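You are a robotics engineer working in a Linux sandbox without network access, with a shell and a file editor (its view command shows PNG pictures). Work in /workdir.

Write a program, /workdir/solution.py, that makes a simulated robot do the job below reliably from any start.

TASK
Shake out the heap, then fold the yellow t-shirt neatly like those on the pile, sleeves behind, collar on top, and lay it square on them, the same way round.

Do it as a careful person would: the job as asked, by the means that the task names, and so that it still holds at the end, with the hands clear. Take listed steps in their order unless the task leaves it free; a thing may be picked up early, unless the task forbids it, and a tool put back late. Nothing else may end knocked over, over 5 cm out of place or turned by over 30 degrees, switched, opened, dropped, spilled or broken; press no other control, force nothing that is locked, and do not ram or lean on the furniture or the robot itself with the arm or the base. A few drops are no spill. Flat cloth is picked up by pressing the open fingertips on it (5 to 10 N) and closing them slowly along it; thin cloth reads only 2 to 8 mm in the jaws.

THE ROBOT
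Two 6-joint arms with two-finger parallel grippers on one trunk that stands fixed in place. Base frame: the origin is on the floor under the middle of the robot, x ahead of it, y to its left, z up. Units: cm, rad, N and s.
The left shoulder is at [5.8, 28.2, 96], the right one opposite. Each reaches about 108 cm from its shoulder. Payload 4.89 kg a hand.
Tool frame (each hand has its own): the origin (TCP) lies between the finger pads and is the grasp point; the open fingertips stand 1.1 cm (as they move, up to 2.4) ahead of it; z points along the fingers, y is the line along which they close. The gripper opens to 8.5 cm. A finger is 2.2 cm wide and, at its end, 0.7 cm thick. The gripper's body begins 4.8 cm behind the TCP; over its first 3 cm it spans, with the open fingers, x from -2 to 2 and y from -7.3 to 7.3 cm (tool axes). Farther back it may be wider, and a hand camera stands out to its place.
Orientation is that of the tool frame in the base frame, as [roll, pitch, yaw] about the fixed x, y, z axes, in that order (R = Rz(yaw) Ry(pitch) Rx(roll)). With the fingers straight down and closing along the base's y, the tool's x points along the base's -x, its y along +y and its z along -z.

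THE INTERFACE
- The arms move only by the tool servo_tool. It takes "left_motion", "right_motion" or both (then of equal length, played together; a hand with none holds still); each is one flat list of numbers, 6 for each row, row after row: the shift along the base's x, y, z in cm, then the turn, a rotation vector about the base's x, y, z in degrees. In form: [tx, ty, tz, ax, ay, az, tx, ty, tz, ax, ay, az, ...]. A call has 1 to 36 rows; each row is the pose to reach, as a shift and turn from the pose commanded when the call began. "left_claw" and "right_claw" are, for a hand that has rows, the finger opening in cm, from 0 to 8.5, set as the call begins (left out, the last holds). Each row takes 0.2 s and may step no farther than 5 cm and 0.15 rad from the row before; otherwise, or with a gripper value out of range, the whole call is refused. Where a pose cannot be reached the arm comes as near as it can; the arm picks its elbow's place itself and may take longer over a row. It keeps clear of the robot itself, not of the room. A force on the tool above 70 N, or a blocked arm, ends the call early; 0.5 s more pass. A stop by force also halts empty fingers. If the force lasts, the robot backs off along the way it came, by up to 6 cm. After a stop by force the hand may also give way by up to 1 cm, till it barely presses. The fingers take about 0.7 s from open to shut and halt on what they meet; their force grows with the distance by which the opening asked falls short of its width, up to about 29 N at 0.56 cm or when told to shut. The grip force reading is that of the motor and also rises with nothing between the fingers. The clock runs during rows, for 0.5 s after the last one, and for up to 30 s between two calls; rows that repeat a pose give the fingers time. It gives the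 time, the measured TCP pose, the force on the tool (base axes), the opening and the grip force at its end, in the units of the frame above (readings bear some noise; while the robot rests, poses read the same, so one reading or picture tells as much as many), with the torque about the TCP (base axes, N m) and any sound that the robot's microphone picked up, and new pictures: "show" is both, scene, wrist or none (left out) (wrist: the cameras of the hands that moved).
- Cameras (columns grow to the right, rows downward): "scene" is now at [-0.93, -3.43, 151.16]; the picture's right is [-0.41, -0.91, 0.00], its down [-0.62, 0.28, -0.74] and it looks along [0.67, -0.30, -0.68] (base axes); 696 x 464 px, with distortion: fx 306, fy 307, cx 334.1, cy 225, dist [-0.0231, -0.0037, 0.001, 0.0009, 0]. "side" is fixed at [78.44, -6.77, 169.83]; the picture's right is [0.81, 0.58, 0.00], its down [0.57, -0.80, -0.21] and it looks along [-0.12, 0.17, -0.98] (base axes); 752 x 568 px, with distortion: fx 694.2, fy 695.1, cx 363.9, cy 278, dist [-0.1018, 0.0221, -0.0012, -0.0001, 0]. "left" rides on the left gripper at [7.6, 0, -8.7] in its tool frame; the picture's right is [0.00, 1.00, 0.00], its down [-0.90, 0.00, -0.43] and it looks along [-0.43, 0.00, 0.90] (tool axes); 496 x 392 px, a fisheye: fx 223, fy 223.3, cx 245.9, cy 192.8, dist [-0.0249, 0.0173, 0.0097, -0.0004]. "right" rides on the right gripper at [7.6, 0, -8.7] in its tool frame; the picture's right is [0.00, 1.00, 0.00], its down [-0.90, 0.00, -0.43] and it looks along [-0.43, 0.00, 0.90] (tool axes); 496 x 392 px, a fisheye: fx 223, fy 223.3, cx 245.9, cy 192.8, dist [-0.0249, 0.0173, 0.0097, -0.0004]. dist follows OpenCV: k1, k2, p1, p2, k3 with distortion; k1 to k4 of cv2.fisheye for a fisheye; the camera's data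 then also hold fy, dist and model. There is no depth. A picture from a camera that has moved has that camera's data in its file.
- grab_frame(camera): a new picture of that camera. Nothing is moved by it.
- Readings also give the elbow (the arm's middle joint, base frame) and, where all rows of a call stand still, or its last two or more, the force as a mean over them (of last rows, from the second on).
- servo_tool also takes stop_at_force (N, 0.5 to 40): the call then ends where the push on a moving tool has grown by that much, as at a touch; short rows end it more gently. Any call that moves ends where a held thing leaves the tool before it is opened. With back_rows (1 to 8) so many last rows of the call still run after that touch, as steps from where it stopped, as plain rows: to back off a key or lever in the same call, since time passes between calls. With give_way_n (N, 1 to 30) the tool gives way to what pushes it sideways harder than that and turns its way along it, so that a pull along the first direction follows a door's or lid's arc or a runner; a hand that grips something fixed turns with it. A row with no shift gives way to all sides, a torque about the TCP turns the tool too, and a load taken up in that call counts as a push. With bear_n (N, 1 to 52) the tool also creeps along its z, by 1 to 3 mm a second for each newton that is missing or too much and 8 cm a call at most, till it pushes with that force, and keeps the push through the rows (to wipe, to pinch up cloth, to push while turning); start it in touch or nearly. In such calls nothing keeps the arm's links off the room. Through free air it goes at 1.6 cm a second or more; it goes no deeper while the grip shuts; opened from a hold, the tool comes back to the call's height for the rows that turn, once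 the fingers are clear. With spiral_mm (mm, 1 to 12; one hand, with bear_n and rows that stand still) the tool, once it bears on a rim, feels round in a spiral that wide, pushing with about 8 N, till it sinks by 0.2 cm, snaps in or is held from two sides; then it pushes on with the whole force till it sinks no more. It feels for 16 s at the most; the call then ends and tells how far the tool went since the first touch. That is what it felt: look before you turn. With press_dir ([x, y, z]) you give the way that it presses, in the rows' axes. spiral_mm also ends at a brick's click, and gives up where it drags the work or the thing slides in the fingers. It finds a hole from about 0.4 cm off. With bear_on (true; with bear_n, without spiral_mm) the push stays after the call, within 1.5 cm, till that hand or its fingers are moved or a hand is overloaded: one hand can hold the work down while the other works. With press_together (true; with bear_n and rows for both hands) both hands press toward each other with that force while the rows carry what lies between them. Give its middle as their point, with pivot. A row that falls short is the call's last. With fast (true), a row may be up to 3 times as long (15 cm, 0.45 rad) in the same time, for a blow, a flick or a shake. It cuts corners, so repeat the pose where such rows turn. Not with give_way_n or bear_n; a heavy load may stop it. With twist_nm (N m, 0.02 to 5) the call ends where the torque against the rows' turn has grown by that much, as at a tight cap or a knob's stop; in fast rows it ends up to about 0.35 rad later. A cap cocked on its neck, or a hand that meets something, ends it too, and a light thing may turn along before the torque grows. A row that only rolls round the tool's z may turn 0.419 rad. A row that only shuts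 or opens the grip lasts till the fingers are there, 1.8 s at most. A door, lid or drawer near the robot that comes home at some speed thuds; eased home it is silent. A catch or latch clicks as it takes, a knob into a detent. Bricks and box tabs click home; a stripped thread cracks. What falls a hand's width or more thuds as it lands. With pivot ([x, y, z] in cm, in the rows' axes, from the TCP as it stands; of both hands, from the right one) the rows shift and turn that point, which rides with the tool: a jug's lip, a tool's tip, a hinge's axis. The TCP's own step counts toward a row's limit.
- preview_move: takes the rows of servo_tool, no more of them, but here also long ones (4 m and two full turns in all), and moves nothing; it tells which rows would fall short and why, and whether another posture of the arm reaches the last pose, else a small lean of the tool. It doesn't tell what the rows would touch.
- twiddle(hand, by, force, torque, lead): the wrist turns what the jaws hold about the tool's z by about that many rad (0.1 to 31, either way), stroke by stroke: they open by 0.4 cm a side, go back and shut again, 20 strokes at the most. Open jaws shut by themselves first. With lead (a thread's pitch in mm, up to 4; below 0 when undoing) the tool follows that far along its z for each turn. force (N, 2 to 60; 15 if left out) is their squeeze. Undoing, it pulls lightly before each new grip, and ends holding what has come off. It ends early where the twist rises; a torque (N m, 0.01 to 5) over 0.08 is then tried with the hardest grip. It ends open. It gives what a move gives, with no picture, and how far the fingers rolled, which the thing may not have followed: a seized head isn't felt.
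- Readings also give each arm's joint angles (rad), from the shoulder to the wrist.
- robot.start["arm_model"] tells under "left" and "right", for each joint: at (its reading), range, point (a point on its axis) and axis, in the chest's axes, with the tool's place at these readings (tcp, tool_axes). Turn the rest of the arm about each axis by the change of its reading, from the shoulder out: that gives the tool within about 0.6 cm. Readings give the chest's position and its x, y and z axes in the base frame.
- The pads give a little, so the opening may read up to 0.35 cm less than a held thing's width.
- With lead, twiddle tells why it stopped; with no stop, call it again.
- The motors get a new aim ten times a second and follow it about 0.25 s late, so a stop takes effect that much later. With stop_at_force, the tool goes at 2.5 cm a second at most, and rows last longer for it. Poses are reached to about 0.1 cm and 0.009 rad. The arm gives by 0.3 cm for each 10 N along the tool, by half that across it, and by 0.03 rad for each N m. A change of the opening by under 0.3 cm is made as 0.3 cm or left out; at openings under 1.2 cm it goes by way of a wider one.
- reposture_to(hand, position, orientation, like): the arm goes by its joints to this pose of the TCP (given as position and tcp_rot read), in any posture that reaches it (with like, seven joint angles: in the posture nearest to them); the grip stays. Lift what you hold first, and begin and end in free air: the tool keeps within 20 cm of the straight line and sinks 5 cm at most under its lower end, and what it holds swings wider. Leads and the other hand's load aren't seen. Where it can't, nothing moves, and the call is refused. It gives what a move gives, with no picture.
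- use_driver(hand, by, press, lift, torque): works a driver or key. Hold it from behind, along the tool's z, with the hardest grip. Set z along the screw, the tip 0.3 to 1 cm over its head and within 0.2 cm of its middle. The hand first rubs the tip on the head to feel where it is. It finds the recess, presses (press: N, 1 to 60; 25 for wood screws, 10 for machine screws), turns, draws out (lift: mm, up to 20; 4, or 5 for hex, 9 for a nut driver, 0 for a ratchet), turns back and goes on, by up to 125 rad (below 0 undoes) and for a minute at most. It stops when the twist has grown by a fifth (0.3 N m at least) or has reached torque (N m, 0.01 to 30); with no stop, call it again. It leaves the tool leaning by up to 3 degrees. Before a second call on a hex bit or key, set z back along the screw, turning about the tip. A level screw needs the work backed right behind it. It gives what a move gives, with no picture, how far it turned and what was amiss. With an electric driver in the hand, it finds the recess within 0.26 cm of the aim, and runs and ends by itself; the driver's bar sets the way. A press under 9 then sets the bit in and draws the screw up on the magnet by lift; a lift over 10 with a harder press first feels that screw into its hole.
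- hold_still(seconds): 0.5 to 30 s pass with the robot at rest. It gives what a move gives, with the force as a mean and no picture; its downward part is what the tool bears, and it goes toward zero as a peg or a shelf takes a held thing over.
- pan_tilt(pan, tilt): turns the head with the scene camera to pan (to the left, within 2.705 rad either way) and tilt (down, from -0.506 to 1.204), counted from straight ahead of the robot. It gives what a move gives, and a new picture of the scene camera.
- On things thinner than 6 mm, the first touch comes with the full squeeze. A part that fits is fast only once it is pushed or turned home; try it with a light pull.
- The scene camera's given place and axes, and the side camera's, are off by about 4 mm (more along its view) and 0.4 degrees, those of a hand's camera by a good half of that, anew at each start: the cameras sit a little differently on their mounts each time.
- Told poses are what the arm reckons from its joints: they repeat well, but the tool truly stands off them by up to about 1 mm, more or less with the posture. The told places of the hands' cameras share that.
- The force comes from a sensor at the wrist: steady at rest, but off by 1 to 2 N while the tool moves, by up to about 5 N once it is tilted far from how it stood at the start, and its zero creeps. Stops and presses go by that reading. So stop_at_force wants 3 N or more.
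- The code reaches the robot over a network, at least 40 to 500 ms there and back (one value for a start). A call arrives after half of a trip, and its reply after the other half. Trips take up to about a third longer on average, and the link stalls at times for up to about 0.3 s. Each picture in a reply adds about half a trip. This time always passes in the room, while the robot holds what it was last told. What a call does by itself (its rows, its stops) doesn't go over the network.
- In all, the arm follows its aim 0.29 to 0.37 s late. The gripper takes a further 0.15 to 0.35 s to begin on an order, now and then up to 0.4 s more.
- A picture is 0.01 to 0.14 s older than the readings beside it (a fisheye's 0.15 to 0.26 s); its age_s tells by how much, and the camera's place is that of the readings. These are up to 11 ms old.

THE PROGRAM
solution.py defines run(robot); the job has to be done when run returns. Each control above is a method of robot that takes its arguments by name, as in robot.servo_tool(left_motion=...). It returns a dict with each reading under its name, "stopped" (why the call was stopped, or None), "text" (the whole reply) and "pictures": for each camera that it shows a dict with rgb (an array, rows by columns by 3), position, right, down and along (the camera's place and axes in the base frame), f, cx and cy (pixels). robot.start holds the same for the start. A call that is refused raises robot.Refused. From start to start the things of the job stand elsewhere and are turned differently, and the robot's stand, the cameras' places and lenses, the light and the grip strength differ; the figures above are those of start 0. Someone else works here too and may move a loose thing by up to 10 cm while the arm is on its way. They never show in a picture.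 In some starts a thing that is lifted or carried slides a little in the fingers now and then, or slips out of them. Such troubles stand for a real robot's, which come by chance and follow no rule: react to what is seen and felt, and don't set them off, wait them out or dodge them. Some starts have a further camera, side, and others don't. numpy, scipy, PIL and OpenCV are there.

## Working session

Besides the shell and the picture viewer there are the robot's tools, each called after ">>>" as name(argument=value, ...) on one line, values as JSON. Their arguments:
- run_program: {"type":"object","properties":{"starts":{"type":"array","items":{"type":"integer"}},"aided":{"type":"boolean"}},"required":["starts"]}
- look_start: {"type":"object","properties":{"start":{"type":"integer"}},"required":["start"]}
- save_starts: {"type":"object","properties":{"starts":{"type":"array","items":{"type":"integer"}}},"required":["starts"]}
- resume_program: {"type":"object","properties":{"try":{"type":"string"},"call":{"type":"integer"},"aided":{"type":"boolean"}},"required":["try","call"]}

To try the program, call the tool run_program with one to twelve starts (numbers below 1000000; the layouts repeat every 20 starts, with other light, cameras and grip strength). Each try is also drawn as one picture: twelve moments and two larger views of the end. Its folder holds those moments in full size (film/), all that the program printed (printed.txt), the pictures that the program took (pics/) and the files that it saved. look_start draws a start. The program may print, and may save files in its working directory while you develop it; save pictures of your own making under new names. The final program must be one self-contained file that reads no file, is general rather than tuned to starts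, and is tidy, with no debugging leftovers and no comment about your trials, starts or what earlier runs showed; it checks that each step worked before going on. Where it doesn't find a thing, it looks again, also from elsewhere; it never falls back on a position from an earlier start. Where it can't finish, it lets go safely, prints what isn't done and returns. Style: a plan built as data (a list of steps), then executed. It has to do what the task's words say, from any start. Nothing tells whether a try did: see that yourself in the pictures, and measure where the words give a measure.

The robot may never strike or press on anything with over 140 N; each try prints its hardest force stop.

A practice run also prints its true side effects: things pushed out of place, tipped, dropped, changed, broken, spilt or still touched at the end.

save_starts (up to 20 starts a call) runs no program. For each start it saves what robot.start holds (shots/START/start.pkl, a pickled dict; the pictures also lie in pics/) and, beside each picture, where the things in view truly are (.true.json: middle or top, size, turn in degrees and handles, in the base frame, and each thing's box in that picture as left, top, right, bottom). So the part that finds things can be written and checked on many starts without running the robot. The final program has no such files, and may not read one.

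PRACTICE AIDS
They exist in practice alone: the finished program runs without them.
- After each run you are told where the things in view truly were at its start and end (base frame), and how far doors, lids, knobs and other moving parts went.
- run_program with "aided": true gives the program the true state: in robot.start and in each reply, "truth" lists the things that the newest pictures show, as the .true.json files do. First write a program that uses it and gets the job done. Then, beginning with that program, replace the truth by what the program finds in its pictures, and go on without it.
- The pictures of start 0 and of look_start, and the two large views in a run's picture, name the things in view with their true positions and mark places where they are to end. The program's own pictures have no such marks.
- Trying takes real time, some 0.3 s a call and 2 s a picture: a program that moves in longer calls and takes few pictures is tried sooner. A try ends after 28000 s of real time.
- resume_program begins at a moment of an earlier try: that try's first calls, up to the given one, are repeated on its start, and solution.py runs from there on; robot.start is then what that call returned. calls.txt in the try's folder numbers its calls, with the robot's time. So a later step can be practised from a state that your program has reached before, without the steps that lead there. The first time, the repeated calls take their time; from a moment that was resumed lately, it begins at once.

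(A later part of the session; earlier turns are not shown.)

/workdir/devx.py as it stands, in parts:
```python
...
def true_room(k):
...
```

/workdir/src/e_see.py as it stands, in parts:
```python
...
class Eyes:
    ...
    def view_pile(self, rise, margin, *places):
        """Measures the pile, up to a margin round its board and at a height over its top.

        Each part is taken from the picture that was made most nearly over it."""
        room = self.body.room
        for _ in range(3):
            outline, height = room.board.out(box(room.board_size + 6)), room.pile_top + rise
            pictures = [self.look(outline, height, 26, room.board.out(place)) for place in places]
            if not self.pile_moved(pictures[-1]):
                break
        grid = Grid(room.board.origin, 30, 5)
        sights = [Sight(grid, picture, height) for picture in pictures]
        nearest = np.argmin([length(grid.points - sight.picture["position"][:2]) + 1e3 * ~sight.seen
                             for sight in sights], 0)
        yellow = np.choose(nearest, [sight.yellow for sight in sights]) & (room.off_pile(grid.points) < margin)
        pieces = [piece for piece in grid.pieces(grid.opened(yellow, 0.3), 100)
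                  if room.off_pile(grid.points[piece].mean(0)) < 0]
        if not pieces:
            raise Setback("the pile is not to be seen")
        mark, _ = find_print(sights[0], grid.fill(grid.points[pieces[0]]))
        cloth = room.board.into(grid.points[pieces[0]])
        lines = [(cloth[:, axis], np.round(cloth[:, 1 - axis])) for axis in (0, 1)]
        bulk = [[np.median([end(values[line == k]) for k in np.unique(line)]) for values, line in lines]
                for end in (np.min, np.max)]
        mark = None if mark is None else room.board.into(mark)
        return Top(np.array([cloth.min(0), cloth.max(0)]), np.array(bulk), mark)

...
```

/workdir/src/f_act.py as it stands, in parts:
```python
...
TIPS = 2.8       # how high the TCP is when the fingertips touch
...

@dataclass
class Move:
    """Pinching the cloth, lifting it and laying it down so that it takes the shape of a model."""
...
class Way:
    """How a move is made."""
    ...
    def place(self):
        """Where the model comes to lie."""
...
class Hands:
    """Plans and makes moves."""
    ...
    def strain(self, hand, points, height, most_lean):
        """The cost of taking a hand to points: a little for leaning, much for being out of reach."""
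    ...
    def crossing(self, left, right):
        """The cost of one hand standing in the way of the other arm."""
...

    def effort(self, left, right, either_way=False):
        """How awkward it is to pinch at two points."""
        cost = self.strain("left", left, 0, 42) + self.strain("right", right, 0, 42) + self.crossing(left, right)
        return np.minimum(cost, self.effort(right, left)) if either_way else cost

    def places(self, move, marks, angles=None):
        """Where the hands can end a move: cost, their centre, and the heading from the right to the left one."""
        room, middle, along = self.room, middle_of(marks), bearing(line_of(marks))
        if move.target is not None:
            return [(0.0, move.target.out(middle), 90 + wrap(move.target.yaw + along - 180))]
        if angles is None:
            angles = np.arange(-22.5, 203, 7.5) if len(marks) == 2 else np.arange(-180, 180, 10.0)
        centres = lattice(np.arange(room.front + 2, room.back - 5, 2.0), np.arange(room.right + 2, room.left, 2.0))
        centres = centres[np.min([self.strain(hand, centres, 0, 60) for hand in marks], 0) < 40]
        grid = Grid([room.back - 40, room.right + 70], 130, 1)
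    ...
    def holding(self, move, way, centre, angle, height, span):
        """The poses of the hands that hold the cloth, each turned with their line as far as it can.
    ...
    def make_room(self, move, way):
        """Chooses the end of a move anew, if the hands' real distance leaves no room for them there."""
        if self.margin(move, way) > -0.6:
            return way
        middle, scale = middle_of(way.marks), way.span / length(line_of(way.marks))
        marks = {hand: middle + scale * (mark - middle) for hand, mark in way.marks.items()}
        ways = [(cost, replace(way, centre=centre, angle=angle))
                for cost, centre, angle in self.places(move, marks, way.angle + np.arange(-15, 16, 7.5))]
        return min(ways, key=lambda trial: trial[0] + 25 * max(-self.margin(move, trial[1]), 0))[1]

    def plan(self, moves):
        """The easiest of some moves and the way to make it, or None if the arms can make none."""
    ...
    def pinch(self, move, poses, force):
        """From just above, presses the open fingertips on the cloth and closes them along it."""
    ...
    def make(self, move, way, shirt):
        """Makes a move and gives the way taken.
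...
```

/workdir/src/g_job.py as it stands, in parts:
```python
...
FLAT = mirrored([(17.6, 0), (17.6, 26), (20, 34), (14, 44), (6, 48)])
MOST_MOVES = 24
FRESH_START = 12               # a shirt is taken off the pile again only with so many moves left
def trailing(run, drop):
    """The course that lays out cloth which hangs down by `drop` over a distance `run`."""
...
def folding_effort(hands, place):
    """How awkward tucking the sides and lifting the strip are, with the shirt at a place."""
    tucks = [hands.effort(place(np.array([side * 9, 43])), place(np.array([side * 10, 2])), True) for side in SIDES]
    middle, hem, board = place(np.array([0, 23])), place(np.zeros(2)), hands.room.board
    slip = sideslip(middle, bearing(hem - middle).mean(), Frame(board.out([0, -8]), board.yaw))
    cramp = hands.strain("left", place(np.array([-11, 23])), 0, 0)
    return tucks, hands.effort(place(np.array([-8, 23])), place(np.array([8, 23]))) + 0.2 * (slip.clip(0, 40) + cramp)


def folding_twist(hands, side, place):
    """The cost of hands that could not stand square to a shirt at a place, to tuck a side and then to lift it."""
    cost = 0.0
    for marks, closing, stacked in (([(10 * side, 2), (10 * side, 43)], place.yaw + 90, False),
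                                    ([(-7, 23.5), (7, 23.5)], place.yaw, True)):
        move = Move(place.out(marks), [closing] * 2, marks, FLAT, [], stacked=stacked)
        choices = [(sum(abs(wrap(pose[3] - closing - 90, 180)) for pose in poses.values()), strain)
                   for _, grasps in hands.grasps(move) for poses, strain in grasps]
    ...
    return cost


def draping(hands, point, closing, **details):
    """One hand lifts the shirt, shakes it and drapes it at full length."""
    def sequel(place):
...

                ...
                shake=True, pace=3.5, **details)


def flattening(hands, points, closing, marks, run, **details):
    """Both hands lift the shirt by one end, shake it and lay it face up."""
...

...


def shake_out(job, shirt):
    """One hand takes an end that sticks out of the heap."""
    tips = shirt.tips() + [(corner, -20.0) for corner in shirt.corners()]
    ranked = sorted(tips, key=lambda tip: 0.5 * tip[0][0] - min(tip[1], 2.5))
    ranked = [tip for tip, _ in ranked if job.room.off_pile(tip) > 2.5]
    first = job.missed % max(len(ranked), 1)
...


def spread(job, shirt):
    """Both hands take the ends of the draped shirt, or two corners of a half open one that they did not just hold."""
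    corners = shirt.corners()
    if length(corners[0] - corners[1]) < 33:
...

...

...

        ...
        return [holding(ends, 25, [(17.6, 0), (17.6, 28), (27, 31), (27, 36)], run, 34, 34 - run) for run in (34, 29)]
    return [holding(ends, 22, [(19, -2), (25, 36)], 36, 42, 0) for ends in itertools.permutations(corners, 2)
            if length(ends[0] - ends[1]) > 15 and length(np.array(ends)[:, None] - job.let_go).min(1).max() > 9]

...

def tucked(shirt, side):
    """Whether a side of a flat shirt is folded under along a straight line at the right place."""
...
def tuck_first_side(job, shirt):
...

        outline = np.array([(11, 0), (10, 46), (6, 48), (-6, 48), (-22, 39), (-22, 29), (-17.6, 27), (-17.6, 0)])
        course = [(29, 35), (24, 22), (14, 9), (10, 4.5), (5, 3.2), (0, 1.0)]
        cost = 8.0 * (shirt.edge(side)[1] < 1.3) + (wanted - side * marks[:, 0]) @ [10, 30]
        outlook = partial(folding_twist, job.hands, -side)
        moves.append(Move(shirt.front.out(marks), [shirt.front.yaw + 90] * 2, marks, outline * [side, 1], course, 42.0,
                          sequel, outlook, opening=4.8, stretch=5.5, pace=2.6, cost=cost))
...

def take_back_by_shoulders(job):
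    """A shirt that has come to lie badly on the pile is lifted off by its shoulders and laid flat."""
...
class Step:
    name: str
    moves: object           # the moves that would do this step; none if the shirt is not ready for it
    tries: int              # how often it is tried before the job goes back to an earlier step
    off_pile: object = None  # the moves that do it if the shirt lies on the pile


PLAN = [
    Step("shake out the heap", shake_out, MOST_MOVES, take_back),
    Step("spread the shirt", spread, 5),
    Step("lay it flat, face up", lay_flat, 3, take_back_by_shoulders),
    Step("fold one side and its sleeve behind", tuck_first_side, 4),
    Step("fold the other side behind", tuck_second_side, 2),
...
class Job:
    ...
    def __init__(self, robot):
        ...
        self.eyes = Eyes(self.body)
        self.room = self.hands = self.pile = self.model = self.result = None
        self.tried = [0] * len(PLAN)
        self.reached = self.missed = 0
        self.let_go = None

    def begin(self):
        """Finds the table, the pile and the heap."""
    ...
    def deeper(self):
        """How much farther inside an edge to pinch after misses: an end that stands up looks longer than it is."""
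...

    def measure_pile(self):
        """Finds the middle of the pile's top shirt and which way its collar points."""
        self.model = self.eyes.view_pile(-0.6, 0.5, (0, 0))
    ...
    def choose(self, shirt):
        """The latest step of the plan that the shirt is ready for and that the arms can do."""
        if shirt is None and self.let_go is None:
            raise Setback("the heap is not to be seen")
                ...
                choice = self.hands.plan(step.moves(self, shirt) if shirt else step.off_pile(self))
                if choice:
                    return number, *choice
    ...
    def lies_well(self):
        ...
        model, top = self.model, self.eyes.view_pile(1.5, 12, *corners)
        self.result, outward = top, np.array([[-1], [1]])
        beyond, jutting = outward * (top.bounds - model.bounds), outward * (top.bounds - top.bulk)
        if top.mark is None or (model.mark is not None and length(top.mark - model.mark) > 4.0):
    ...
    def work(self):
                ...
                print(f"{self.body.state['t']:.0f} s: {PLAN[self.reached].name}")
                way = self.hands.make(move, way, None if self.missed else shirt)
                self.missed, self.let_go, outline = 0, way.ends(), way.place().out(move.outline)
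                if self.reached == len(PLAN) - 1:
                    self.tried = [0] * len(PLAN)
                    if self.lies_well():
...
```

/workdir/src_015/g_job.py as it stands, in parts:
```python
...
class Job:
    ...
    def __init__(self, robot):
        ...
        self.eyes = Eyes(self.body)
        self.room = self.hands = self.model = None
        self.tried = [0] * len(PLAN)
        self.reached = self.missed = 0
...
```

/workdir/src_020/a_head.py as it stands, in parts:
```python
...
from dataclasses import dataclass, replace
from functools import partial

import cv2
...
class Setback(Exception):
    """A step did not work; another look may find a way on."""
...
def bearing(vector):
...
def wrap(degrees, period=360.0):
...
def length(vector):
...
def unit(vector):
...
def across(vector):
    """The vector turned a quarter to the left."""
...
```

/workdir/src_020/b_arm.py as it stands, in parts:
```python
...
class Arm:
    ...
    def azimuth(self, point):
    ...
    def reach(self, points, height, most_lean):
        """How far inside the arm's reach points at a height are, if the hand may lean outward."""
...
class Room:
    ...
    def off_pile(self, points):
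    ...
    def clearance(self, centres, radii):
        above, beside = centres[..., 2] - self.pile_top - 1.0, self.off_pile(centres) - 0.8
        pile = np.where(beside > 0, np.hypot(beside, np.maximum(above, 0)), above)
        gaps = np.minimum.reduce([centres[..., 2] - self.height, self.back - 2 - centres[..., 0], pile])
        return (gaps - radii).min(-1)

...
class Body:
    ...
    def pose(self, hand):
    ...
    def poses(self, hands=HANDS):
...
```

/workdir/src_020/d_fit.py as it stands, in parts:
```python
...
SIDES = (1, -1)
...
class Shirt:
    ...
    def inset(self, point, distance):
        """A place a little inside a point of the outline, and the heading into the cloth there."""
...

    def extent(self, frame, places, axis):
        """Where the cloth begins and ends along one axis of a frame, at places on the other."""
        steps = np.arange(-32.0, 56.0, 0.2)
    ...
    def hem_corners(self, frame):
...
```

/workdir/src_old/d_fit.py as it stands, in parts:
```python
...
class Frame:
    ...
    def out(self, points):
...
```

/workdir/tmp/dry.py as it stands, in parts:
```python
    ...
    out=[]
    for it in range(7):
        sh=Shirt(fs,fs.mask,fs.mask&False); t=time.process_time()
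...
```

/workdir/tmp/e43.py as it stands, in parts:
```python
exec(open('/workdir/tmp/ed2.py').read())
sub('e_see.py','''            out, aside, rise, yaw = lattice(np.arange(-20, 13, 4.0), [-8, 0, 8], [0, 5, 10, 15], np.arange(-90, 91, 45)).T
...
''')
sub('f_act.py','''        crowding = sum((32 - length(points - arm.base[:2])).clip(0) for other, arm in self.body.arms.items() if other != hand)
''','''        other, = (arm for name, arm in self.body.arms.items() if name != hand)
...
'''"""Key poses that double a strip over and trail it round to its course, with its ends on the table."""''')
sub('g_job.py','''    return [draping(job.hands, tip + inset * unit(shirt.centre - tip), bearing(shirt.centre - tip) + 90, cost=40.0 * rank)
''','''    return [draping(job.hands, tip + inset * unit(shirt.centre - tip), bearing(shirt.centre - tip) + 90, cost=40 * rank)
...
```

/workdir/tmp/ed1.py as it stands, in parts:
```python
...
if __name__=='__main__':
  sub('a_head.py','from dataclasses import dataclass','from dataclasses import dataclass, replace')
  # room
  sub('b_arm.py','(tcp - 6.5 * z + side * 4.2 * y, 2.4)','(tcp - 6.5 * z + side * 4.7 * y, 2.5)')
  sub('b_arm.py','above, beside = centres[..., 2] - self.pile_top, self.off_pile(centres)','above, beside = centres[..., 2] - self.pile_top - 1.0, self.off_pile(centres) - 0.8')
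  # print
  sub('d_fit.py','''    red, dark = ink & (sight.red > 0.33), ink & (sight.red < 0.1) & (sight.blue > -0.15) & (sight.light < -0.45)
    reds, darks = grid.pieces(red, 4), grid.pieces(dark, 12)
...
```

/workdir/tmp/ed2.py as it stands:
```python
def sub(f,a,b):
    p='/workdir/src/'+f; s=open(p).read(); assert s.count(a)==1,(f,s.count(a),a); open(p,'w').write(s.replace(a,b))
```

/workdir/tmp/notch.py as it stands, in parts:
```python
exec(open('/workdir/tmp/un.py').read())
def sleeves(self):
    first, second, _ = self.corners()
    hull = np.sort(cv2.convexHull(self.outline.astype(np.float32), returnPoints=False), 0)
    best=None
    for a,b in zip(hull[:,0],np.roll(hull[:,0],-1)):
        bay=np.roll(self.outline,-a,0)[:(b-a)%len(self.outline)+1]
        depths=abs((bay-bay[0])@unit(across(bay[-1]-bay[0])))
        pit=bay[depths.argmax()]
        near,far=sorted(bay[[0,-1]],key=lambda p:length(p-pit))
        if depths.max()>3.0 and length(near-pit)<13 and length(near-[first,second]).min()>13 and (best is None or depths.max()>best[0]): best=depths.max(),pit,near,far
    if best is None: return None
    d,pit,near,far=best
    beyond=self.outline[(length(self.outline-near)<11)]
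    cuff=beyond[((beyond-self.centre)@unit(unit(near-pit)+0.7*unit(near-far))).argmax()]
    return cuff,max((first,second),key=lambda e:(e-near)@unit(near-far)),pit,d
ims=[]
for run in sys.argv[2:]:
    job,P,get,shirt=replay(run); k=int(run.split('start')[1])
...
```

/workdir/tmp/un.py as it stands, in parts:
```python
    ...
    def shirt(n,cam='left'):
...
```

View /workdir/tmp/a.png

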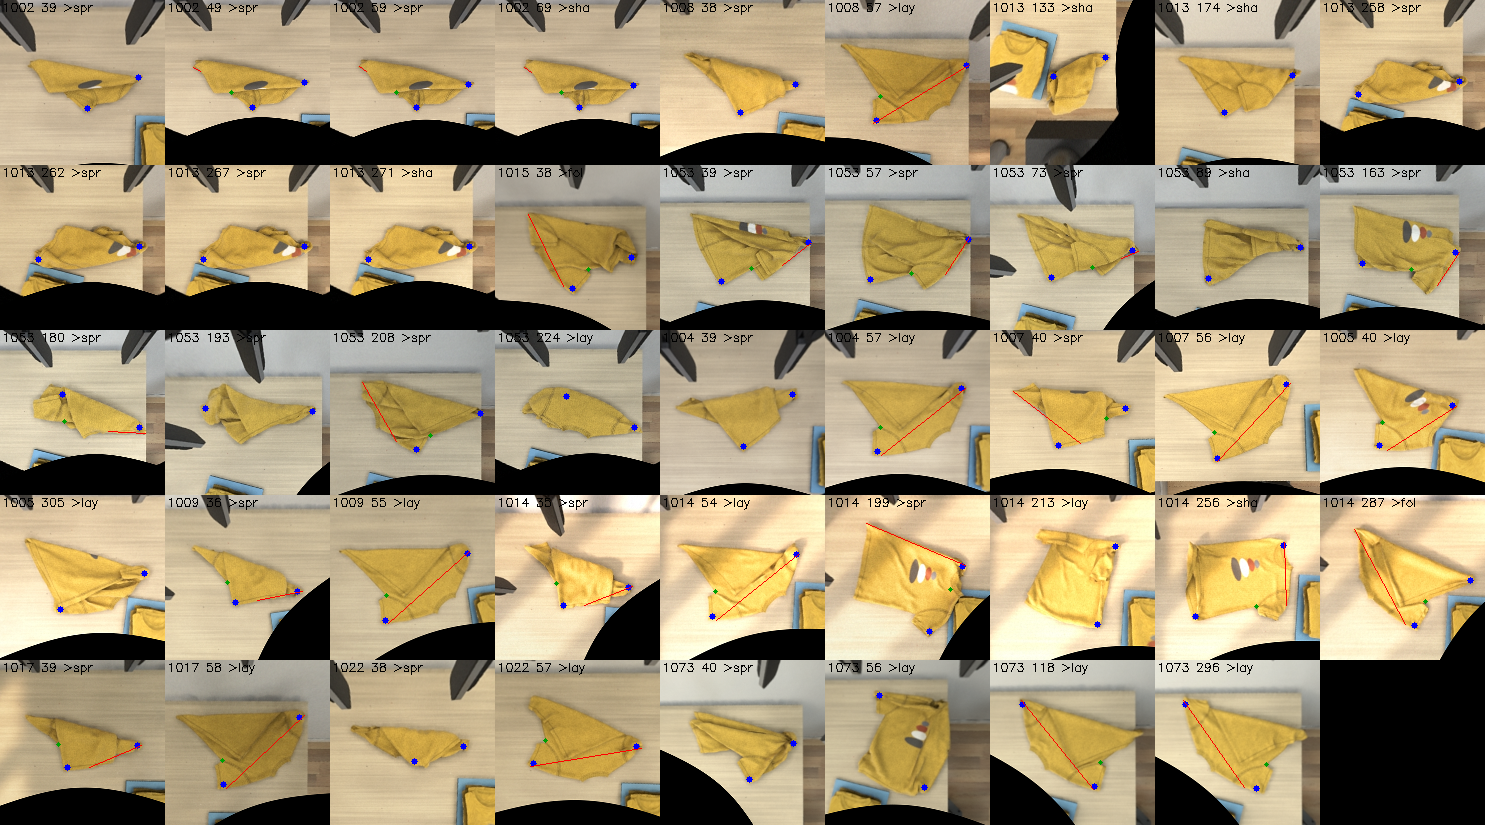

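```bash
cd /workdir && cat > tmp/e44.py <<'EOF'
exec(open('/workdir/tmp/ed2.py').read())
def cut(f,a,b,new=''):
    p='/workdir/src/'+f; s=open(p).read(); assert s.count(a)==1 and s.count(b)==1,(f,a,b); i,j=s.index(a),s.index(b); open(p,'w').write(s[:i]+new+s[j:])
sub('b_arm.py','''        above, beside = centres[..., 2] - self.pile_top - 1.0, self.off_pile(centres) - 0.8
        pile = np.where(beside > 0, np.hypot(beside, np.maximum(above, 0)), above)
        gaps = np.minimum.reduce([centres[..., 2] - self.height, self.back - 2 - centres[..., 0], pile])
''','''        """The room round spheres that cover an arm; the rims of its thick links may stand out under theirs."""
        heights = centres[..., 2] - 1.8 * (radii > 4)
        above, beside = heights - self.pile_top - 1.0, self.off_pile(centres) - 0.8
        pile = np.where(beside > 0, np.hypot(beside, np.maximum(above, 0)), above)
        gaps = np.minimum.reduce([heights - self.height, self.back - 2 - centres[..., 0], pile])
''')
sub('d_fit.py','''    def extent(self, frame, places, axis):
''','''    def sleeves(self):
        """For each sleeve that lies free beside the notch of its armpit: its tip and the end away from the hem."""
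        ends, pairs = np.array(self.corners()[:2]), []
        hull = np.sort(cv2.convexHull(self.outline.astype(np.float32), returnPoints=False)[:, 0])
        for first, last in zip(hull, np.roll(hull, -1)):
            bay = np.roll(self.outline, -first, 0)[:(last - first) % len(self.outline) + 1]
            depths = abs((bay - bay[0]) @ unit(across(bay[-1] - bay[0])))
            pit = bay[depths.argmax()]
            cuff, hem = sorted(bay[[0, -1]], key=lambda point: length(point - pit))
            if depths.max() > 3 and length(cuff - pit) < 13 < length(cuff - ends).min():
                near = self.outline[length(self.outline - cuff) < 11]
                tip = near[abs((near - ends[0]) @ across(ends[1] - ends[0])).argmax()]
                pairs.append((tip, ends[(ends @ (cuff - hem)).argmax()]))
        return pairs

    def extent(self, frame, places, axis):
''')
sub('f_act.py','''    def places(self, move, marks, angles=None):
''','''    def skew(self, *points):
        """How far the hands would have to lean across the line of two points, which twists their pinch."""
        def lean(arm, point):
            beyond = -arm.reach(point, self.room.height + TIPS, 0)
            return beyond.clip(0) * np.sin(np.radians(arm.azimuth(point) - bearing(points[0] - points[1]))) ** 2

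        return sum(np.minimum(*(lean(arm, point) for point in points)) for arm in self.body.arms.values())

    def places(self, move, marks, angles=None):
''')
sub('g_job.py','MOST_MOVES = 24','MOST_MOVES = 36')
sub('g_job.py','''    tucks = [hands.effort(place(np.array([side * 9, 43])), place(np.array([side * 10, 2])), True) for side in SIDES]
''','''    folds = [(place(np.array([side * 9, 43])), place(np.array([side * 10, 2]))) for side in SIDES]
    tucks = [hands.effort(*ends, True) + hands.skew(*ends) for ends in folds]
''')
cut('g_job.py','def flattening(','def shake_out(')
sub('g_job.py','''    """One hand takes an end that sticks out of the heap."""
''','''    """One hand takes an end that sticks out of the heap, or a shirt that has come to lie badly on the pile."""
    room = job.room
    if shirt is None:
        spot = room.board.out(np.roll([(6, 5), (0, -6), (-6, 5)], job.missed, 0)[0])
        return [draping(job.hands, spot, room.board.yaw + turn, level=room.pile_top - room.height + 0.8)
                for turn in (0, 90)]
''')
sub('g_job.py','if job.room.off_pile(tip) > 2.5]','if room.off_pile(tip) > 2.5]')
sub('g_job.py','''    """Both hands take the ends of the draped shirt, or two corners of a half open one that they did not just hold."""
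''','''    """Both hands take the ends of the draped shirt; of a half open one the sleeves, or a corner that is new to them."""
''')
cut('g_job.py','    return [holding(ends, 22,','def tucked(','''    pairs = [(pair, 0) for pair in shirt.sleeves() if shirt.area > 700]
    pairs += [(pair, 25) for pair in itertools.combinations(corners, 2)]
    return [holding(pair[::order], 22, [(19, -2), (25, 36)], 36, 42, cost) for pair, cost in pairs for order in SIDES
            if length(pair[0] - pair[1]) > 15 and not job.just_held(pair)]


def lay_flat(job, shirt):
    """Both hands take the corners of the hem, and the shirt is shaken and laid out at full length.

    If that has not done it they take the shoulders: a rolled hem then falls open, and the shirt can be turned over."""
    if shirt.skirt is None:
        return []
    corners, asides = shirt.hem_corners(shirt.skirt), np.array(SIDES)
    by_shoulders = job.just_held(corners)
    face = -1 if by_shoulders and shirt.print is None else 1
    if by_shoulders:
        tops = shirt.extent(shirt.skirt, 13.5 * asides, 1)[1]
        points = shirt.skirt.out(np.column_stack([13.5 * asides, tops - 2.8 - job.deeper() / 2]))
        marks = np.column_stack([face * 13.5 * asides, [41.5] * 2])
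    else:
        points = np.array([shirt.inset(corner, 2.4 + job.deeper() / 2)[0] for corner in corners])
        marks = np.column_stack([15.8 * asides, [1.7] * 2])

    def sequel(place):
        tucks, lift = folding_effort(job.hands, place)
        hem = job.hands.effort(place(np.array([-16, 1])), place(np.array([16, 1])), True)
        return by_shoulders * hem + (face > 0) * (1.5 * np.minimum(*tucks) + 0.2 * lift)

    return [Move(points, [bearing(points[0] - points[1]) + 90] * 2, marks, FLAT, trailing(run, 45), 52, sequel,
                 stretch=7, shake=True, cost=cost) for run, cost in ((45, 0), (41, 25))]


''')
cut('g_job.py','def take_back_by_shoulders(','@dataclass')
cut('g_job.py','    moves: object           # the moves','    Step("fold one side','''    moves: object   # the moves that would do this step; none if the shirt is not ready for it
    tries: int      # how often it is tried before the job goes back to an earlier step


PLAN = [
    Step("shake out the heap", shake_out, MOST_MOVES),
    Step("spread the shirt", spread, 5),
    Step("lay it flat, face up", lay_flat, 4),
''')
sub('g_job.py','''self.model = self.result = None
''','''self.model = None
''')
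sub('g_job.py','''        self.let_go = None

''','''        self.let_go, self.on_pile = None, False

''')
sub('g_job.py','''    def measure_pile(self):
''','''    def just_held(self, points):
        """Whether the hands last let go of the cloth at all of some points."""
        return length(np.array(points)[:, None] - self.let_go).min(1).max() < 9

    def measure_pile(self):
''')
cut('g_job.py','        if shirt is None and self.let_go is None:','                if choice:','''        if shirt is None and not self.on_pile:
            raise Setback("the shirt is not to be seen")
        for number, step in reversed(list(enumerate(PLAN if shirt and self.let_go is not None else PLAN[:1]))):
            if self.tried[number] < step.tries:
                choice = self.hands.plan(step.moves(self, shirt))
''')
sub('g_job.py','''        self.result, outward = top, np.array([[-1], [1]])
''','''        outward = np.array([[-1], [1]])
''')
sub('g_job.py','''                way = self.hands.make(move, way, None if self.missed else shirt)
                self.missed, self.let_go, outline = 0, way.ends(), way.place().out(move.outline)
                if self.reached == len(PLAN) - 1:
''','''                last = self.reached == len(PLAN) - 1
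                self.on_pile = last or shirt is None
                way = self.hands.make(move, way, None if self.missed else shirt)
                self.missed, self.let_go, self.on_pile = 0, way.ends(), last
                outline = way.place().out(move.outline)
                if last:
''')
EOF
python3 tmp/e44.py && awk 'length>120 {print FILENAME": "FNR": "length}' src/*.py; cp tmp/d0.txt /dev/null; bash tmp/dryall.sh | sed -E 's/ \| at (\[[^]]*\]) (sw[^ ]* r[^ ]* c[0-9]*).* tw/ \1 \2 tw/; s/A [^|]*\| //'
```

```text
0 187 B 90>68 [0/0 0/0] L24/0 m1.2 | Ch 67>68 [0/0 0/0] L48/0 m0.8 | D 156>90 [0/0 75/40] L48/0 m0.9 | E 90>90 [0/0 0/0] L0/0 m2.6 | F -2>91 [0/10 0/20] L25/20 m0.1 [78.  6.] sw0.0 r0.0 c0 tw [0, 0]
1 188 B 100>75 [0/0 0/0] L24/0 m1.0 | Ch 75>22 [0/0 0/0] L60/24 m1.1 | D 112>90 [0/0 0/0] L36/0 m1.1 | E 90>90 [0/0 0/0] L0/0 m2.6 | F -2>93 [0/10 0/20] L30/20 m0.1 [78.  6.] sw0.0 r0.0 c0 tw [0, 0]
2 185 B 79>75 [0/0 0/0] L18/0 m0.9 | Ch 75>8 [0/0 0/0] L72/6 m1.1 | D 98>98 [0/0 0/20] L30/6 m0.8 | E 97>97 [0/0 0/0] L0/0 m1.6 | F 6>88 [0/0 0/30] L30/30 m1.1 [80.  8.] sw0.0 r0.0 c0 tw [0, 0]
3 188 B 90>75 [0/0 0/0] L24/0 m0.7 | Ch 75>22 [0/0 0/0] L66/12 m0.8 | D 112>98 [0/0 0/0] L42/0 m0.8 | E 98>98 [0/0 0/10] L10/0 m1.1 | F 5>103 [0/10 0/20] L30/20 m0.1 [79.  7.] sw0.0 r0.0 c0 tw [0, 0]
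4 188 B 109>98 [0/0 0/0] L18/0 m0.9 | Ch 97>60 [0/0 0/0] L24/0 m1.0 | D 150>90 [0/0 0/0] L24/0 m0.9 | E 90>90 [0/0 0/0] L0/0 m2.6 | F -2>88 [0/10 0/20] L30/20 m0.1 [72. -5.] sw0.0 r0.0 c0 tw [0, 0]
5 182 B 90>75 [0/0 0/0] L18/0 m0.9 | Ch 75>0 [0/0 0/0] L60/30 m0.4 | D 90>90 [0/0 0/0] L30/0 m0.0 | E 90>90 [0/0 0/0] L0/0 m2.6 | F -2>82 [0/10 0/20] L20/20 m0.1 [75.  7.] sw0.0 r0.0 c0 tw [0, 0]
6 190 B 90>75 [0/0 0/0] L24/0 m1.2 | Ch 75>38 [0/0 0/0] L36/30 m0.4 | D 127>90 [0/0 0/0] L42/0 m1.2 | E 90>90 [0/0 0/0] L0/0 m1.1 | F -2>85 [0/5 0/20] L45/25 m0.1 [81.  9.] sw0.0 r0.0 c14 tw [0, 0]
7 188 B 90>90 [0/0 0/0] L18/0 m1.3 | Ch 90>45 [0/0 0/0] L30/6 m0.8 | D 135>98 [0/0 0/0] L30/0 m0.8 | E 98>98 [0/0 0/0] L0/0 m2.6 | F 5>92 [0/5 0/15] L25/15 m0.8 [77. -0.] sw0.0 r0.0 c1 tw [0, 0]
8 183 B 90>68 [0/0 0/0] L24/0 m0.8 | Ch 67>0 [0/9 0/0] L72/30 m-0.1 | D 90>98 [0/0 0/0] L48/0 m1.0 | E 98>98 [0/0 0/15] L15/6 m1.3 | F 5>83 [0/10 0/20] L45/20 m0.1 [76. 16.] sw0.0 r0.0 c0 tw [0, 0]
9 186 B 90>68 [0/0 0/0] L30/6 m0.6 | Ch 67>0 [0/15 0/0] L78/18 m-0.1 | D 90>90 [0/0 0/0] L30/0 m0.1 | E 90>90 [0/0 0/0] L0/0 m2.6 | F -2>99 [0/10 0/20] L25/20 m0.5 [76.  7.] sw0.0 r0.0 c0 tw [0, 0]
10 186 B 79>90 [0/0 0/0] L30/24 m0.4 | Ch 90>0 [0/0 0/0] L72/42 m-0.9 | D 90>90 [0/0 0/0] L42/0 m0.9 | E 90>90 [0/0 0/10] L10/6 m1.7 | F -2>90 [0/10 0/20] L45/20 m0.1 [78. 18.] sw0.0 r0.0 c0 tw [0, 0]
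11 188 B 100>98 [0/0 0/0] L18/0 m1.6 | Ch 97>38 [0/0 0/0] L54/0 m0.9 | D 127>90 [0/0 0/0] L30/0 m1.3 | E 90>90 [0/0 0/0] L0/0 m2.6 | F -2>91 [0/10 0/20] L30/20 m0.1 [76.  2.] sw0.0 r0.0 c2 tw [0, 0]
12 187 B 79>75 [0/0 0/0] L18/0 m1.7 | Ch 75>45 [0/0 0/0] L30/6 m0.8 | D 135>98 [0/0 0/0] L48/0 m1.1 | E 98>98 [0/0 0/20] L20/6 m1.2 | F 5>92 [0/10 0/20] L30/20 m0.1 [80.  8.] sw0.0 r0.0 c22 tw [0, 0]
13 186 B 69>75 [0/0 0/0] L36/30 m0.3 | Ch 75>45 [0/10 0/0] L42/6 m0.0 | D -40>0 [0/0 52/25] L60/0 m-0.7 | E 0>0 [0/0 0/15] L18/18 m0.1 | F 91>76 [0/0 0/30] L45/45 m0.6 [54. 31.] swNone r0.0 c30 tw [0, 38]
14 184 B 90>75 [0/0 0/0] L24/6 m0.5 | Ch 75>0 [0/5 0/0] L72/18 m0.1 | D 90>90 [0/0 0/0] L30/0 m0.0 | E 90>90 [0/0 0/0] L0/0 m2.6 | F -2>87 [0/10 0/20] L25/20 m0.1 [75.  8.] sw0.0 r0.0 c0 tw [0, 0]
15 184 B 90>68 [0/0 0/0] L24/0 m0.4 | Ch 67>-8 [0/10 0/0] L60/18 m0.6 | D 83>90 [0/0 0/0] L12/0 m1.0 | E 90>90 [0/0 0/0] L0/0 m2.6 | F -2>80 [0/0 0/30] L40/30 m1.0 [80. 12.] sw0.0 r0.0 c0 tw [0, 0]
16 186 B 90>90 [0/0 0/0] L36/36 m0.9 | Ch 90>0 [0/5 0/0] L72/36 m-0.6 | D 90>90 [0/0 0/0] L42/0 m1.0 | E 90>90 [0/0 0/4] L5/0 m1.0 | F -2>92 [0/9 0/19] L45/20 m0.1 [80. 13.] sw0.0 r0.0 c0 tw [0, 0]
17 184 B 79>75 [0/0 0/0] L18/0 m1.4 | Ch 75>8 [0/0 0/0] L72/0 m0.8 | D 98>98 [0/0 0/0] L24/0 m0.9 | E 97>97 [0/0 0/0] L0/0 m2.6 | F 5>89 [0/0 0/30] L30/30 m1.1 [79.  8.] sw0.0 r0.0 c0 tw [0, 0]
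18 182 B 90>82 [0/0 0/0] L24/18 m0.4 | Ch 82>0 [0/0 0/0] L72/54 m-0.2 | D 90>90 [0/0 0/0] L42/0 m0.8 | E 90>90 [0/0 0/5] L5/0 m0.9 | F -2>87 [0/5 0/25] L45/25 m0.2 [77. 19.] sw0.0 r0.0 c0 tw [0, 0]
19 189 B 109>82 [0/0 0/0] L24/0 m1.6 | Ch 82>45 [0/0 0/0] L30/6 m1.0 | D 135>82 [0/0 0/0] L24/0 m0.5 | E 83>83 [0/0 0/0] L0/0 m2.6 | F -10>75 [0/10 0/20] L25/20 m0.1 [72. -2.] sw0.0 r0.0 c0 tw [0, 0]
```

```bash
cd /workdir && cat > tmp/e45.py <<'EOF'
exec(open('/workdir/tmp/ed2.py').read())
def cut(f,a,b,new=''):
    p='/workdir/src/'+f; s=open(p).read(); assert s.count(a)==1 and s.count(b)==1,(f,a,b); i,j=s.index(a),s.index(b); open(p,'w').write(s[:i]+new+s[j:])
cut('f_act.py','    def effort(self, left','    def places(self','''    def effort(self, left, right, either_way=False, square=0.0):
        """How awkward it is to pinch at two points.

        `square` is the weight of having to lean across their line, which twists a pinch."""
        cost = self.crossing(left, right)
        for (hand, arm), point in zip(self.body.arms.items(), (left, right)):
            skew = np.sin(np.radians(arm.azimuth(point) - bearing(left - right))) ** 2
            cost += self.strain(hand, point, 0, 42) + square * skew * (-arm.reach(point, self.room.height, 0)).clip(0)
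        return np.minimum(cost, self.effort(right, left, square=square)) if either_way else cost

''')
sub('g_job.py','''    folds = [(place(np.array([side * 9, 43])), place(np.array([side * 10, 2]))) for side in SIDES]
    tucks = [hands.effort(*ends, True) + hands.skew(*ends) for ends in folds]
''','''    tucks = [hands.effort(place(np.array([side * 9, 43])), place(np.array([side * 10, 2])), True, 1.0)
             for side in SIDES]
''')
EOF
python3 tmp/e45.py; (python3 tmp/dry.py '[0,1,6,10]' > tmp/d0.txt & python3 tmp/dry.py '[13,18,12]' > tmp/d1.txt; wait); cat tmp/d0.txt tmp/d1.txt | sed -E 's/ \| at (\[[^]]*\]) (sw[^ ]* r[^ ]* c[0-9]*).* tw/ \1 \2 tw/; s/A [^|]*\| //'
```

```text
0 196 B 90>68 [0/0 0/0] L24/0 m1.2 0.4s | Ch 67>90 [0/0 0/0] L72/0 m0.8 0.8s | D 2>82 [67/45 0/0] L54/0 m0.2 25.6s | E 82>82 [0/0 0/0] L0/0 m2.6 0.2s | F 175>91 [0/20 0/0] L30/20 m0.1 1.4s [78.  3.] sw0.0 r0.0 c23 tw [0, 0]
1 188 B 100>75 [0/0 0/0] L24/0 m1.0 0.4s | Ch 75>22 [0/0 0/0] L60/24 m1.1 0.6s | D 112>90 [0/0 0/0] L36/0 m1.1 20.7s | E 90>90 [0/0 0/0] L0/0 m2.6 0.2s | F -2>93 [0/10 0/20] L30/20 m0.1 1.1s [78.  6.] sw0.0 r0.0 c0 tw [0, 0]
6 190 B 90>75 [0/0 0/0] L24/0 m1.2 0.4s | Ch 75>38 [0/0 0/0] L36/30 m0.4 0.7s | D 127>90 [0/0 0/0] L42/0 m1.2 20.1s | E 90>90 [0/0 0/0] L0/0 m1.1 0.1s | F -2>85 [0/5 0/20] L45/25 m0.1 1.3s [81.  9.] sw0.0 r0.0 c14 tw [0, 0]
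10 186 B 79>90 [0/0 0/0] L30/24 m0.4 0.4s | Ch 90>0 [0/0 0/0] L72/42 m-0.9 1.6s | D 90>90 [0/0 0/0] L42/0 m0.9 12.4s | E 90>90 [0/0 0/10] L10/6 m1.7 0.1s | F -2>90 [0/10 0/20] L45/20 m0.1 1.2s [78. 18.] sw0.0 r0.0 c0 tw [0, 0]
13 186 B 69>75 [0/0 0/0] L36/30 m0.3 0.4s | Ch 75>45 [0/10 0/0] L42/6 m0.0 0.6s | D -40>0 [0/0 52/25] L60/0 m-0.7 19.7s | E 0>0 [0/0 0/15] L18/18 m0.1 0.7s | F 91>76 [0/0 0/30] L45/45 m0.6 1.2s [54. 31.] swNone r0.0 c30 tw [0, 38]
18 182 B 90>82 [0/0 0/0] L24/18 m0.4 0.4s | Ch 82>0 [0/0 0/0] L72/54 m-0.2 0.9s | D 90>90 [0/0 0/0] L42/0 m0.8 17.2s | E 90>90 [0/0 0/5] L5/0 m0.9 0.1s | F -2>87 [0/5 0/25] L45/25 m0.2 1.2s [77. 19.] sw0.0 r0.0 c0 tw [0, 0]
12 187 B 79>75 [0/0 0/0] L18/0 m1.7 0.4s | Ch 75>45 [0/0 0/0] L30/6 m0.8 0.6s | D 135>98 [0/0 0/0] L48/0 m1.1 6.1s | E 98>98 [0/0 0/20] L20/6 m1.2 0.1s | F 5>92 [0/10 0/20] L30/20 m0.1 1.3s [80.  8.] sw0.0 r0.0 c22 tw [0, 0]
```

```bash
cd /workdir && cat > tmp/e46.py <<'EOF'
exec(open('/workdir/tmp/ed2.py').read())
def cut(f,a,b,new=''):
    p='/workdir/src/'+f; s=open(p).read(); assert s.count(a)==1 and s.count(b)==1,(f,a,b); i,j=s.index(a),s.index(b); open(p,'w').write(s[:i]+new+s[j:])
cut('f_act.py','    def effort(self, left','    def places(self','''    def effort(self, left, right, either_way=False):
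        """How awkward it is to pinch at two points."""
        cost = self.strain("left", left, 0, 42) + self.strain("right", right, 0, 42) + self.crossing(left, right)
        return np.minimum(cost, self.effort(right, left)) if either_way else cost

    def twist(self, points, closing, stacked=False):
        """The cost of hands that could not stand square to a heading as they pinch at two points."""
        move = Move(points, [closing] * 2, points, points, [], stacked=stacked)
        choices = [(sum(abs(wrap(pose[3] - closing - 90, 180)) for pose in poses.values()), strain)
                   for _, grasps in self.grasps(move) for poses, strain in grasps]
        return min(((0.6 + stacked) * twist + max(strain - 6, 0) for twist, strain in choices), default=120)

''')
sub('g_job.py','''    tucks = [hands.effort(place(np.array([side * 9, 43])), place(np.array([side * 10, 2])), True, 1.0)
             for side in SIDES]
''','''    tucks = [hands.effort(place(np.array([side * 9, 43])), place(np.array([side * 10, 2])), True) for side in SIDES]
''')
cut('g_job.py','def folding_twist(','def draping(','''def tucking_twist(hands, side, place):
    return hands.twist(place.out([(10 * side, 2), (10 * side, 43)]), place.yaw + 90)


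''')
sub('g_job.py','''    return [Move(points, [bearing(points[0] - points[1]) + 90] * 2, marks, FLAT, trailing(run, 45), 52, sequel,
                 stretch=7, shake=True, cost=cost) for run, cost in ((45, 0), (41, 25))]
''','''    def outlook(place):
        return 0.5 * max(min(tucking_twist(job.hands, side, place) for side in SIDES) - 10, 0) if face > 0 else 0.0

    return [Move(points, [bearing(points[0] - points[1]) + 90] * 2, marks, FLAT, trailing(run, 45), 52, sequel, outlook,
                 stretch=7, shake=True, cost=cost) for run, cost in ((45, 0), (41, 25))]
''')
sub('g_job.py','''        outline = np.array([(11, 0), (10, 46)''','''        def outlook(place, side=side):
            lift = job.hands.twist(place.out([(-7, 23.5), (7, 23.5)]), place.yaw, stacked=True)
            return tucking_twist(job.hands, -side, place) + lift

        outline = np.array([(11, 0), (10, 46)''')
sub('g_job.py','''        outlook = partial(folding_twist, job.hands, -side)
''','')
sub('a_head.py','from functools import partial\n','')
sub('f_act.py','''        for cost, centre, angle in self.places(move, marks, way.angle''','''        for cost, centre, angle in self.places(move, marks, way.angle''')
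EOF
python3 tmp/e46.py; grep -n partial src/*.py; (python3 tmp/dry.py '[0,1,6,10]' > tmp/d0.txt & python3 tmp/dry.py '[13,18,12]' > tmp/d1.txt; wait); cat tmp/d0.txt tmp/d1.txt | sed -E 's/ \| at (\[[^]]*\]) (sw[^ ]* r[^ ]* c[0-9]*).* tw/ \1 \2 tw/; s/A [^|]*\| //'
```

```text
0 188 B 90>68 [0/0 0/0] L24/0 m1.2 0.4s | Ch 67>68 [0/0 0/0] L54/6 m0.3 6.6s | D 156>90 [0/0 75/45] L60/0 m0.9 17.9s | E 90>90 [0/0 0/0] L0/0 m2.6 0.2s | F -2>91 [0/10 0/20] L25/20 m0.1 1.1s [78.  6.] sw0.0 r0.0 c0 tw [0, 0]
1 187 B 100>75 [0/0 0/0] L24/0 m1.0 0.4s | Ch 75>52 [0/0 0/0] L48/0 m0.9 5.1s | D 142>90 [0/0 30/35] L42/0 m1.0 16.9s | E 90>90 [0/0 0/0] L0/0 m2.6 0.2s | F -2>93 [0/10 0/20] L30/20 m0.1 1.1s [78.  7.] sw0.0 r0.0 c0 tw [0, 0]
6 189 B 90>75 [0/0 0/0] L24/0 m1.2 0.4s | Ch 75>52 [0/0 0/0] L36/6 m0.6 2.4s | D 142>90 [0/0 15/20] L42/0 m1.3 18.1s | E 90>90 [0/0 0/0] L0/0 m1.1 0.1s | F -2>85 [0/5 0/20] L45/25 m0.1 1.1s [81.  9.] sw0.0 r0.0 c14 tw [0, 0]
10 186 B 79>90 [0/0 0/0] L30/24 m0.4 0.3s | Ch 90>0 [0/0 0/0] L78/30 m-0.4 3.2s | D 90>90 [0/0 0/0] L42/0 m0.9 10.3s | E 90>90 [0/0 0/10] L10/6 m1.7 0.1s | F -2>90 [0/10 0/20] L45/20 m0.1 1.0s [78. 18.] sw0.0 r0.0 c0 tw [0, 0]
13 188 B 69>75 [0/0 0/0] L36/30 m0.3 0.4s | Ch 75>52 [0/10 0/0] L42/18 m0.0 5.5s | D 145>82 [7/5 30/25] L48/0 m0.1 26.3s | E 82>83 [0/0 0/20] L20/12 m2.3 0.1s | F -8>76 [0/0 22/45] L45/45 m0.2 1.2s [70. 40.] sw0.0 r12.0 c24 tw [0, 15]
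18 183 B 90>82 [0/0 0/0] L24/18 m0.4 0.4s | Ch 82>0 [0/0 0/0] L66/48 m0.2 3.4s | D 90>90 [0/0 0/0] L42/0 m0.8 15.6s | E 90>90 [0/0 0/5] L5/0 m0.9 0.1s | F -2>87 [0/5 0/25] L45/25 m0.2 1.0s [77. 19.] sw0.0 r0.0 c0 tw [0, 0]
12 187 B 79>75 [0/0 0/0] L18/0 m1.7 0.3s | Ch 75>45 [0/0 0/0] L30/6 m0.8 2.3s | D 135>98 [0/0 0/0] L48/0 m1.1 6.6s | E 98>98 [0/0 0/20] L20/6 m1.2 0.1s | F 5>92 [0/10 0/20] L30/20 m0.1 1.0s [80.  8.] sw0.0 r0.0 c22 tw [0, 0]
```

```bash
cd /workdir && cat > tmp/dbg0.py <<'EOF'
import sys
src=open('/workdir/tmp/dry.py').read()
src=src.replace("ims=[]\n","""ims=[]
_pl=Hands.places
def pl(self,move,marks,angles=None):
    r=_pl(self,move,marks,angles)
    if move.outline is FLAT and move.cost==0:
        for c,spot,a in r[:6]:
            place=Way({},marks,spot,a,0.0).place()
            print('  C %.1f'%c,place.out([0,23.5]).round(),'yaw %.0f'%place.yaw,'outlook %.1f'%move.outlook(place),[round(tucking_twist(self,s,place)) for s in SIDES])
        print()
    return r
Hands.places=pl
""",1).replace("range(7)","range(3)")
exec(src)
EOF
python3 tmp/dbg0.py '[0]'; python3 - <<'EOF'
import sys; sys.argv=['x']
exec(open('/workdir/devx.py').read()); r=true_room(0); print(r.front,r.back,r.right,r.board.origin,r.board.yaw)
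EOF
```

```text
  C 30.2 [83. 23.] yaw -82 outlook 0.0 [0, 18]
  C 32.1 [83. 25.] yaw -82 outlook 0.0 [0, 18]
  C 32.8 [59. 50.] yaw -30 outlook 1.8 [14, 120]
  C 33.2 [62. 49.] yaw -22 outlook 1.8 [14, 120]
  C 33.6 [83. 21.] yaw -82 outlook 0.0 [0, 18]
  C 33.8 [59. 54.] yaw -45 outlook 1.8 [14, 120]

0 96 A 15>10 [0/0] L30/0 m2.6 0.5s | B 90>68 [0/0 0/0] L24/0 m1.2 0.4s | Ch 67>68 [0/0 0/0] L54/6 m0.3 7.2s
28.0 108.0 -25.0 [49.  13.5] 1.0
```

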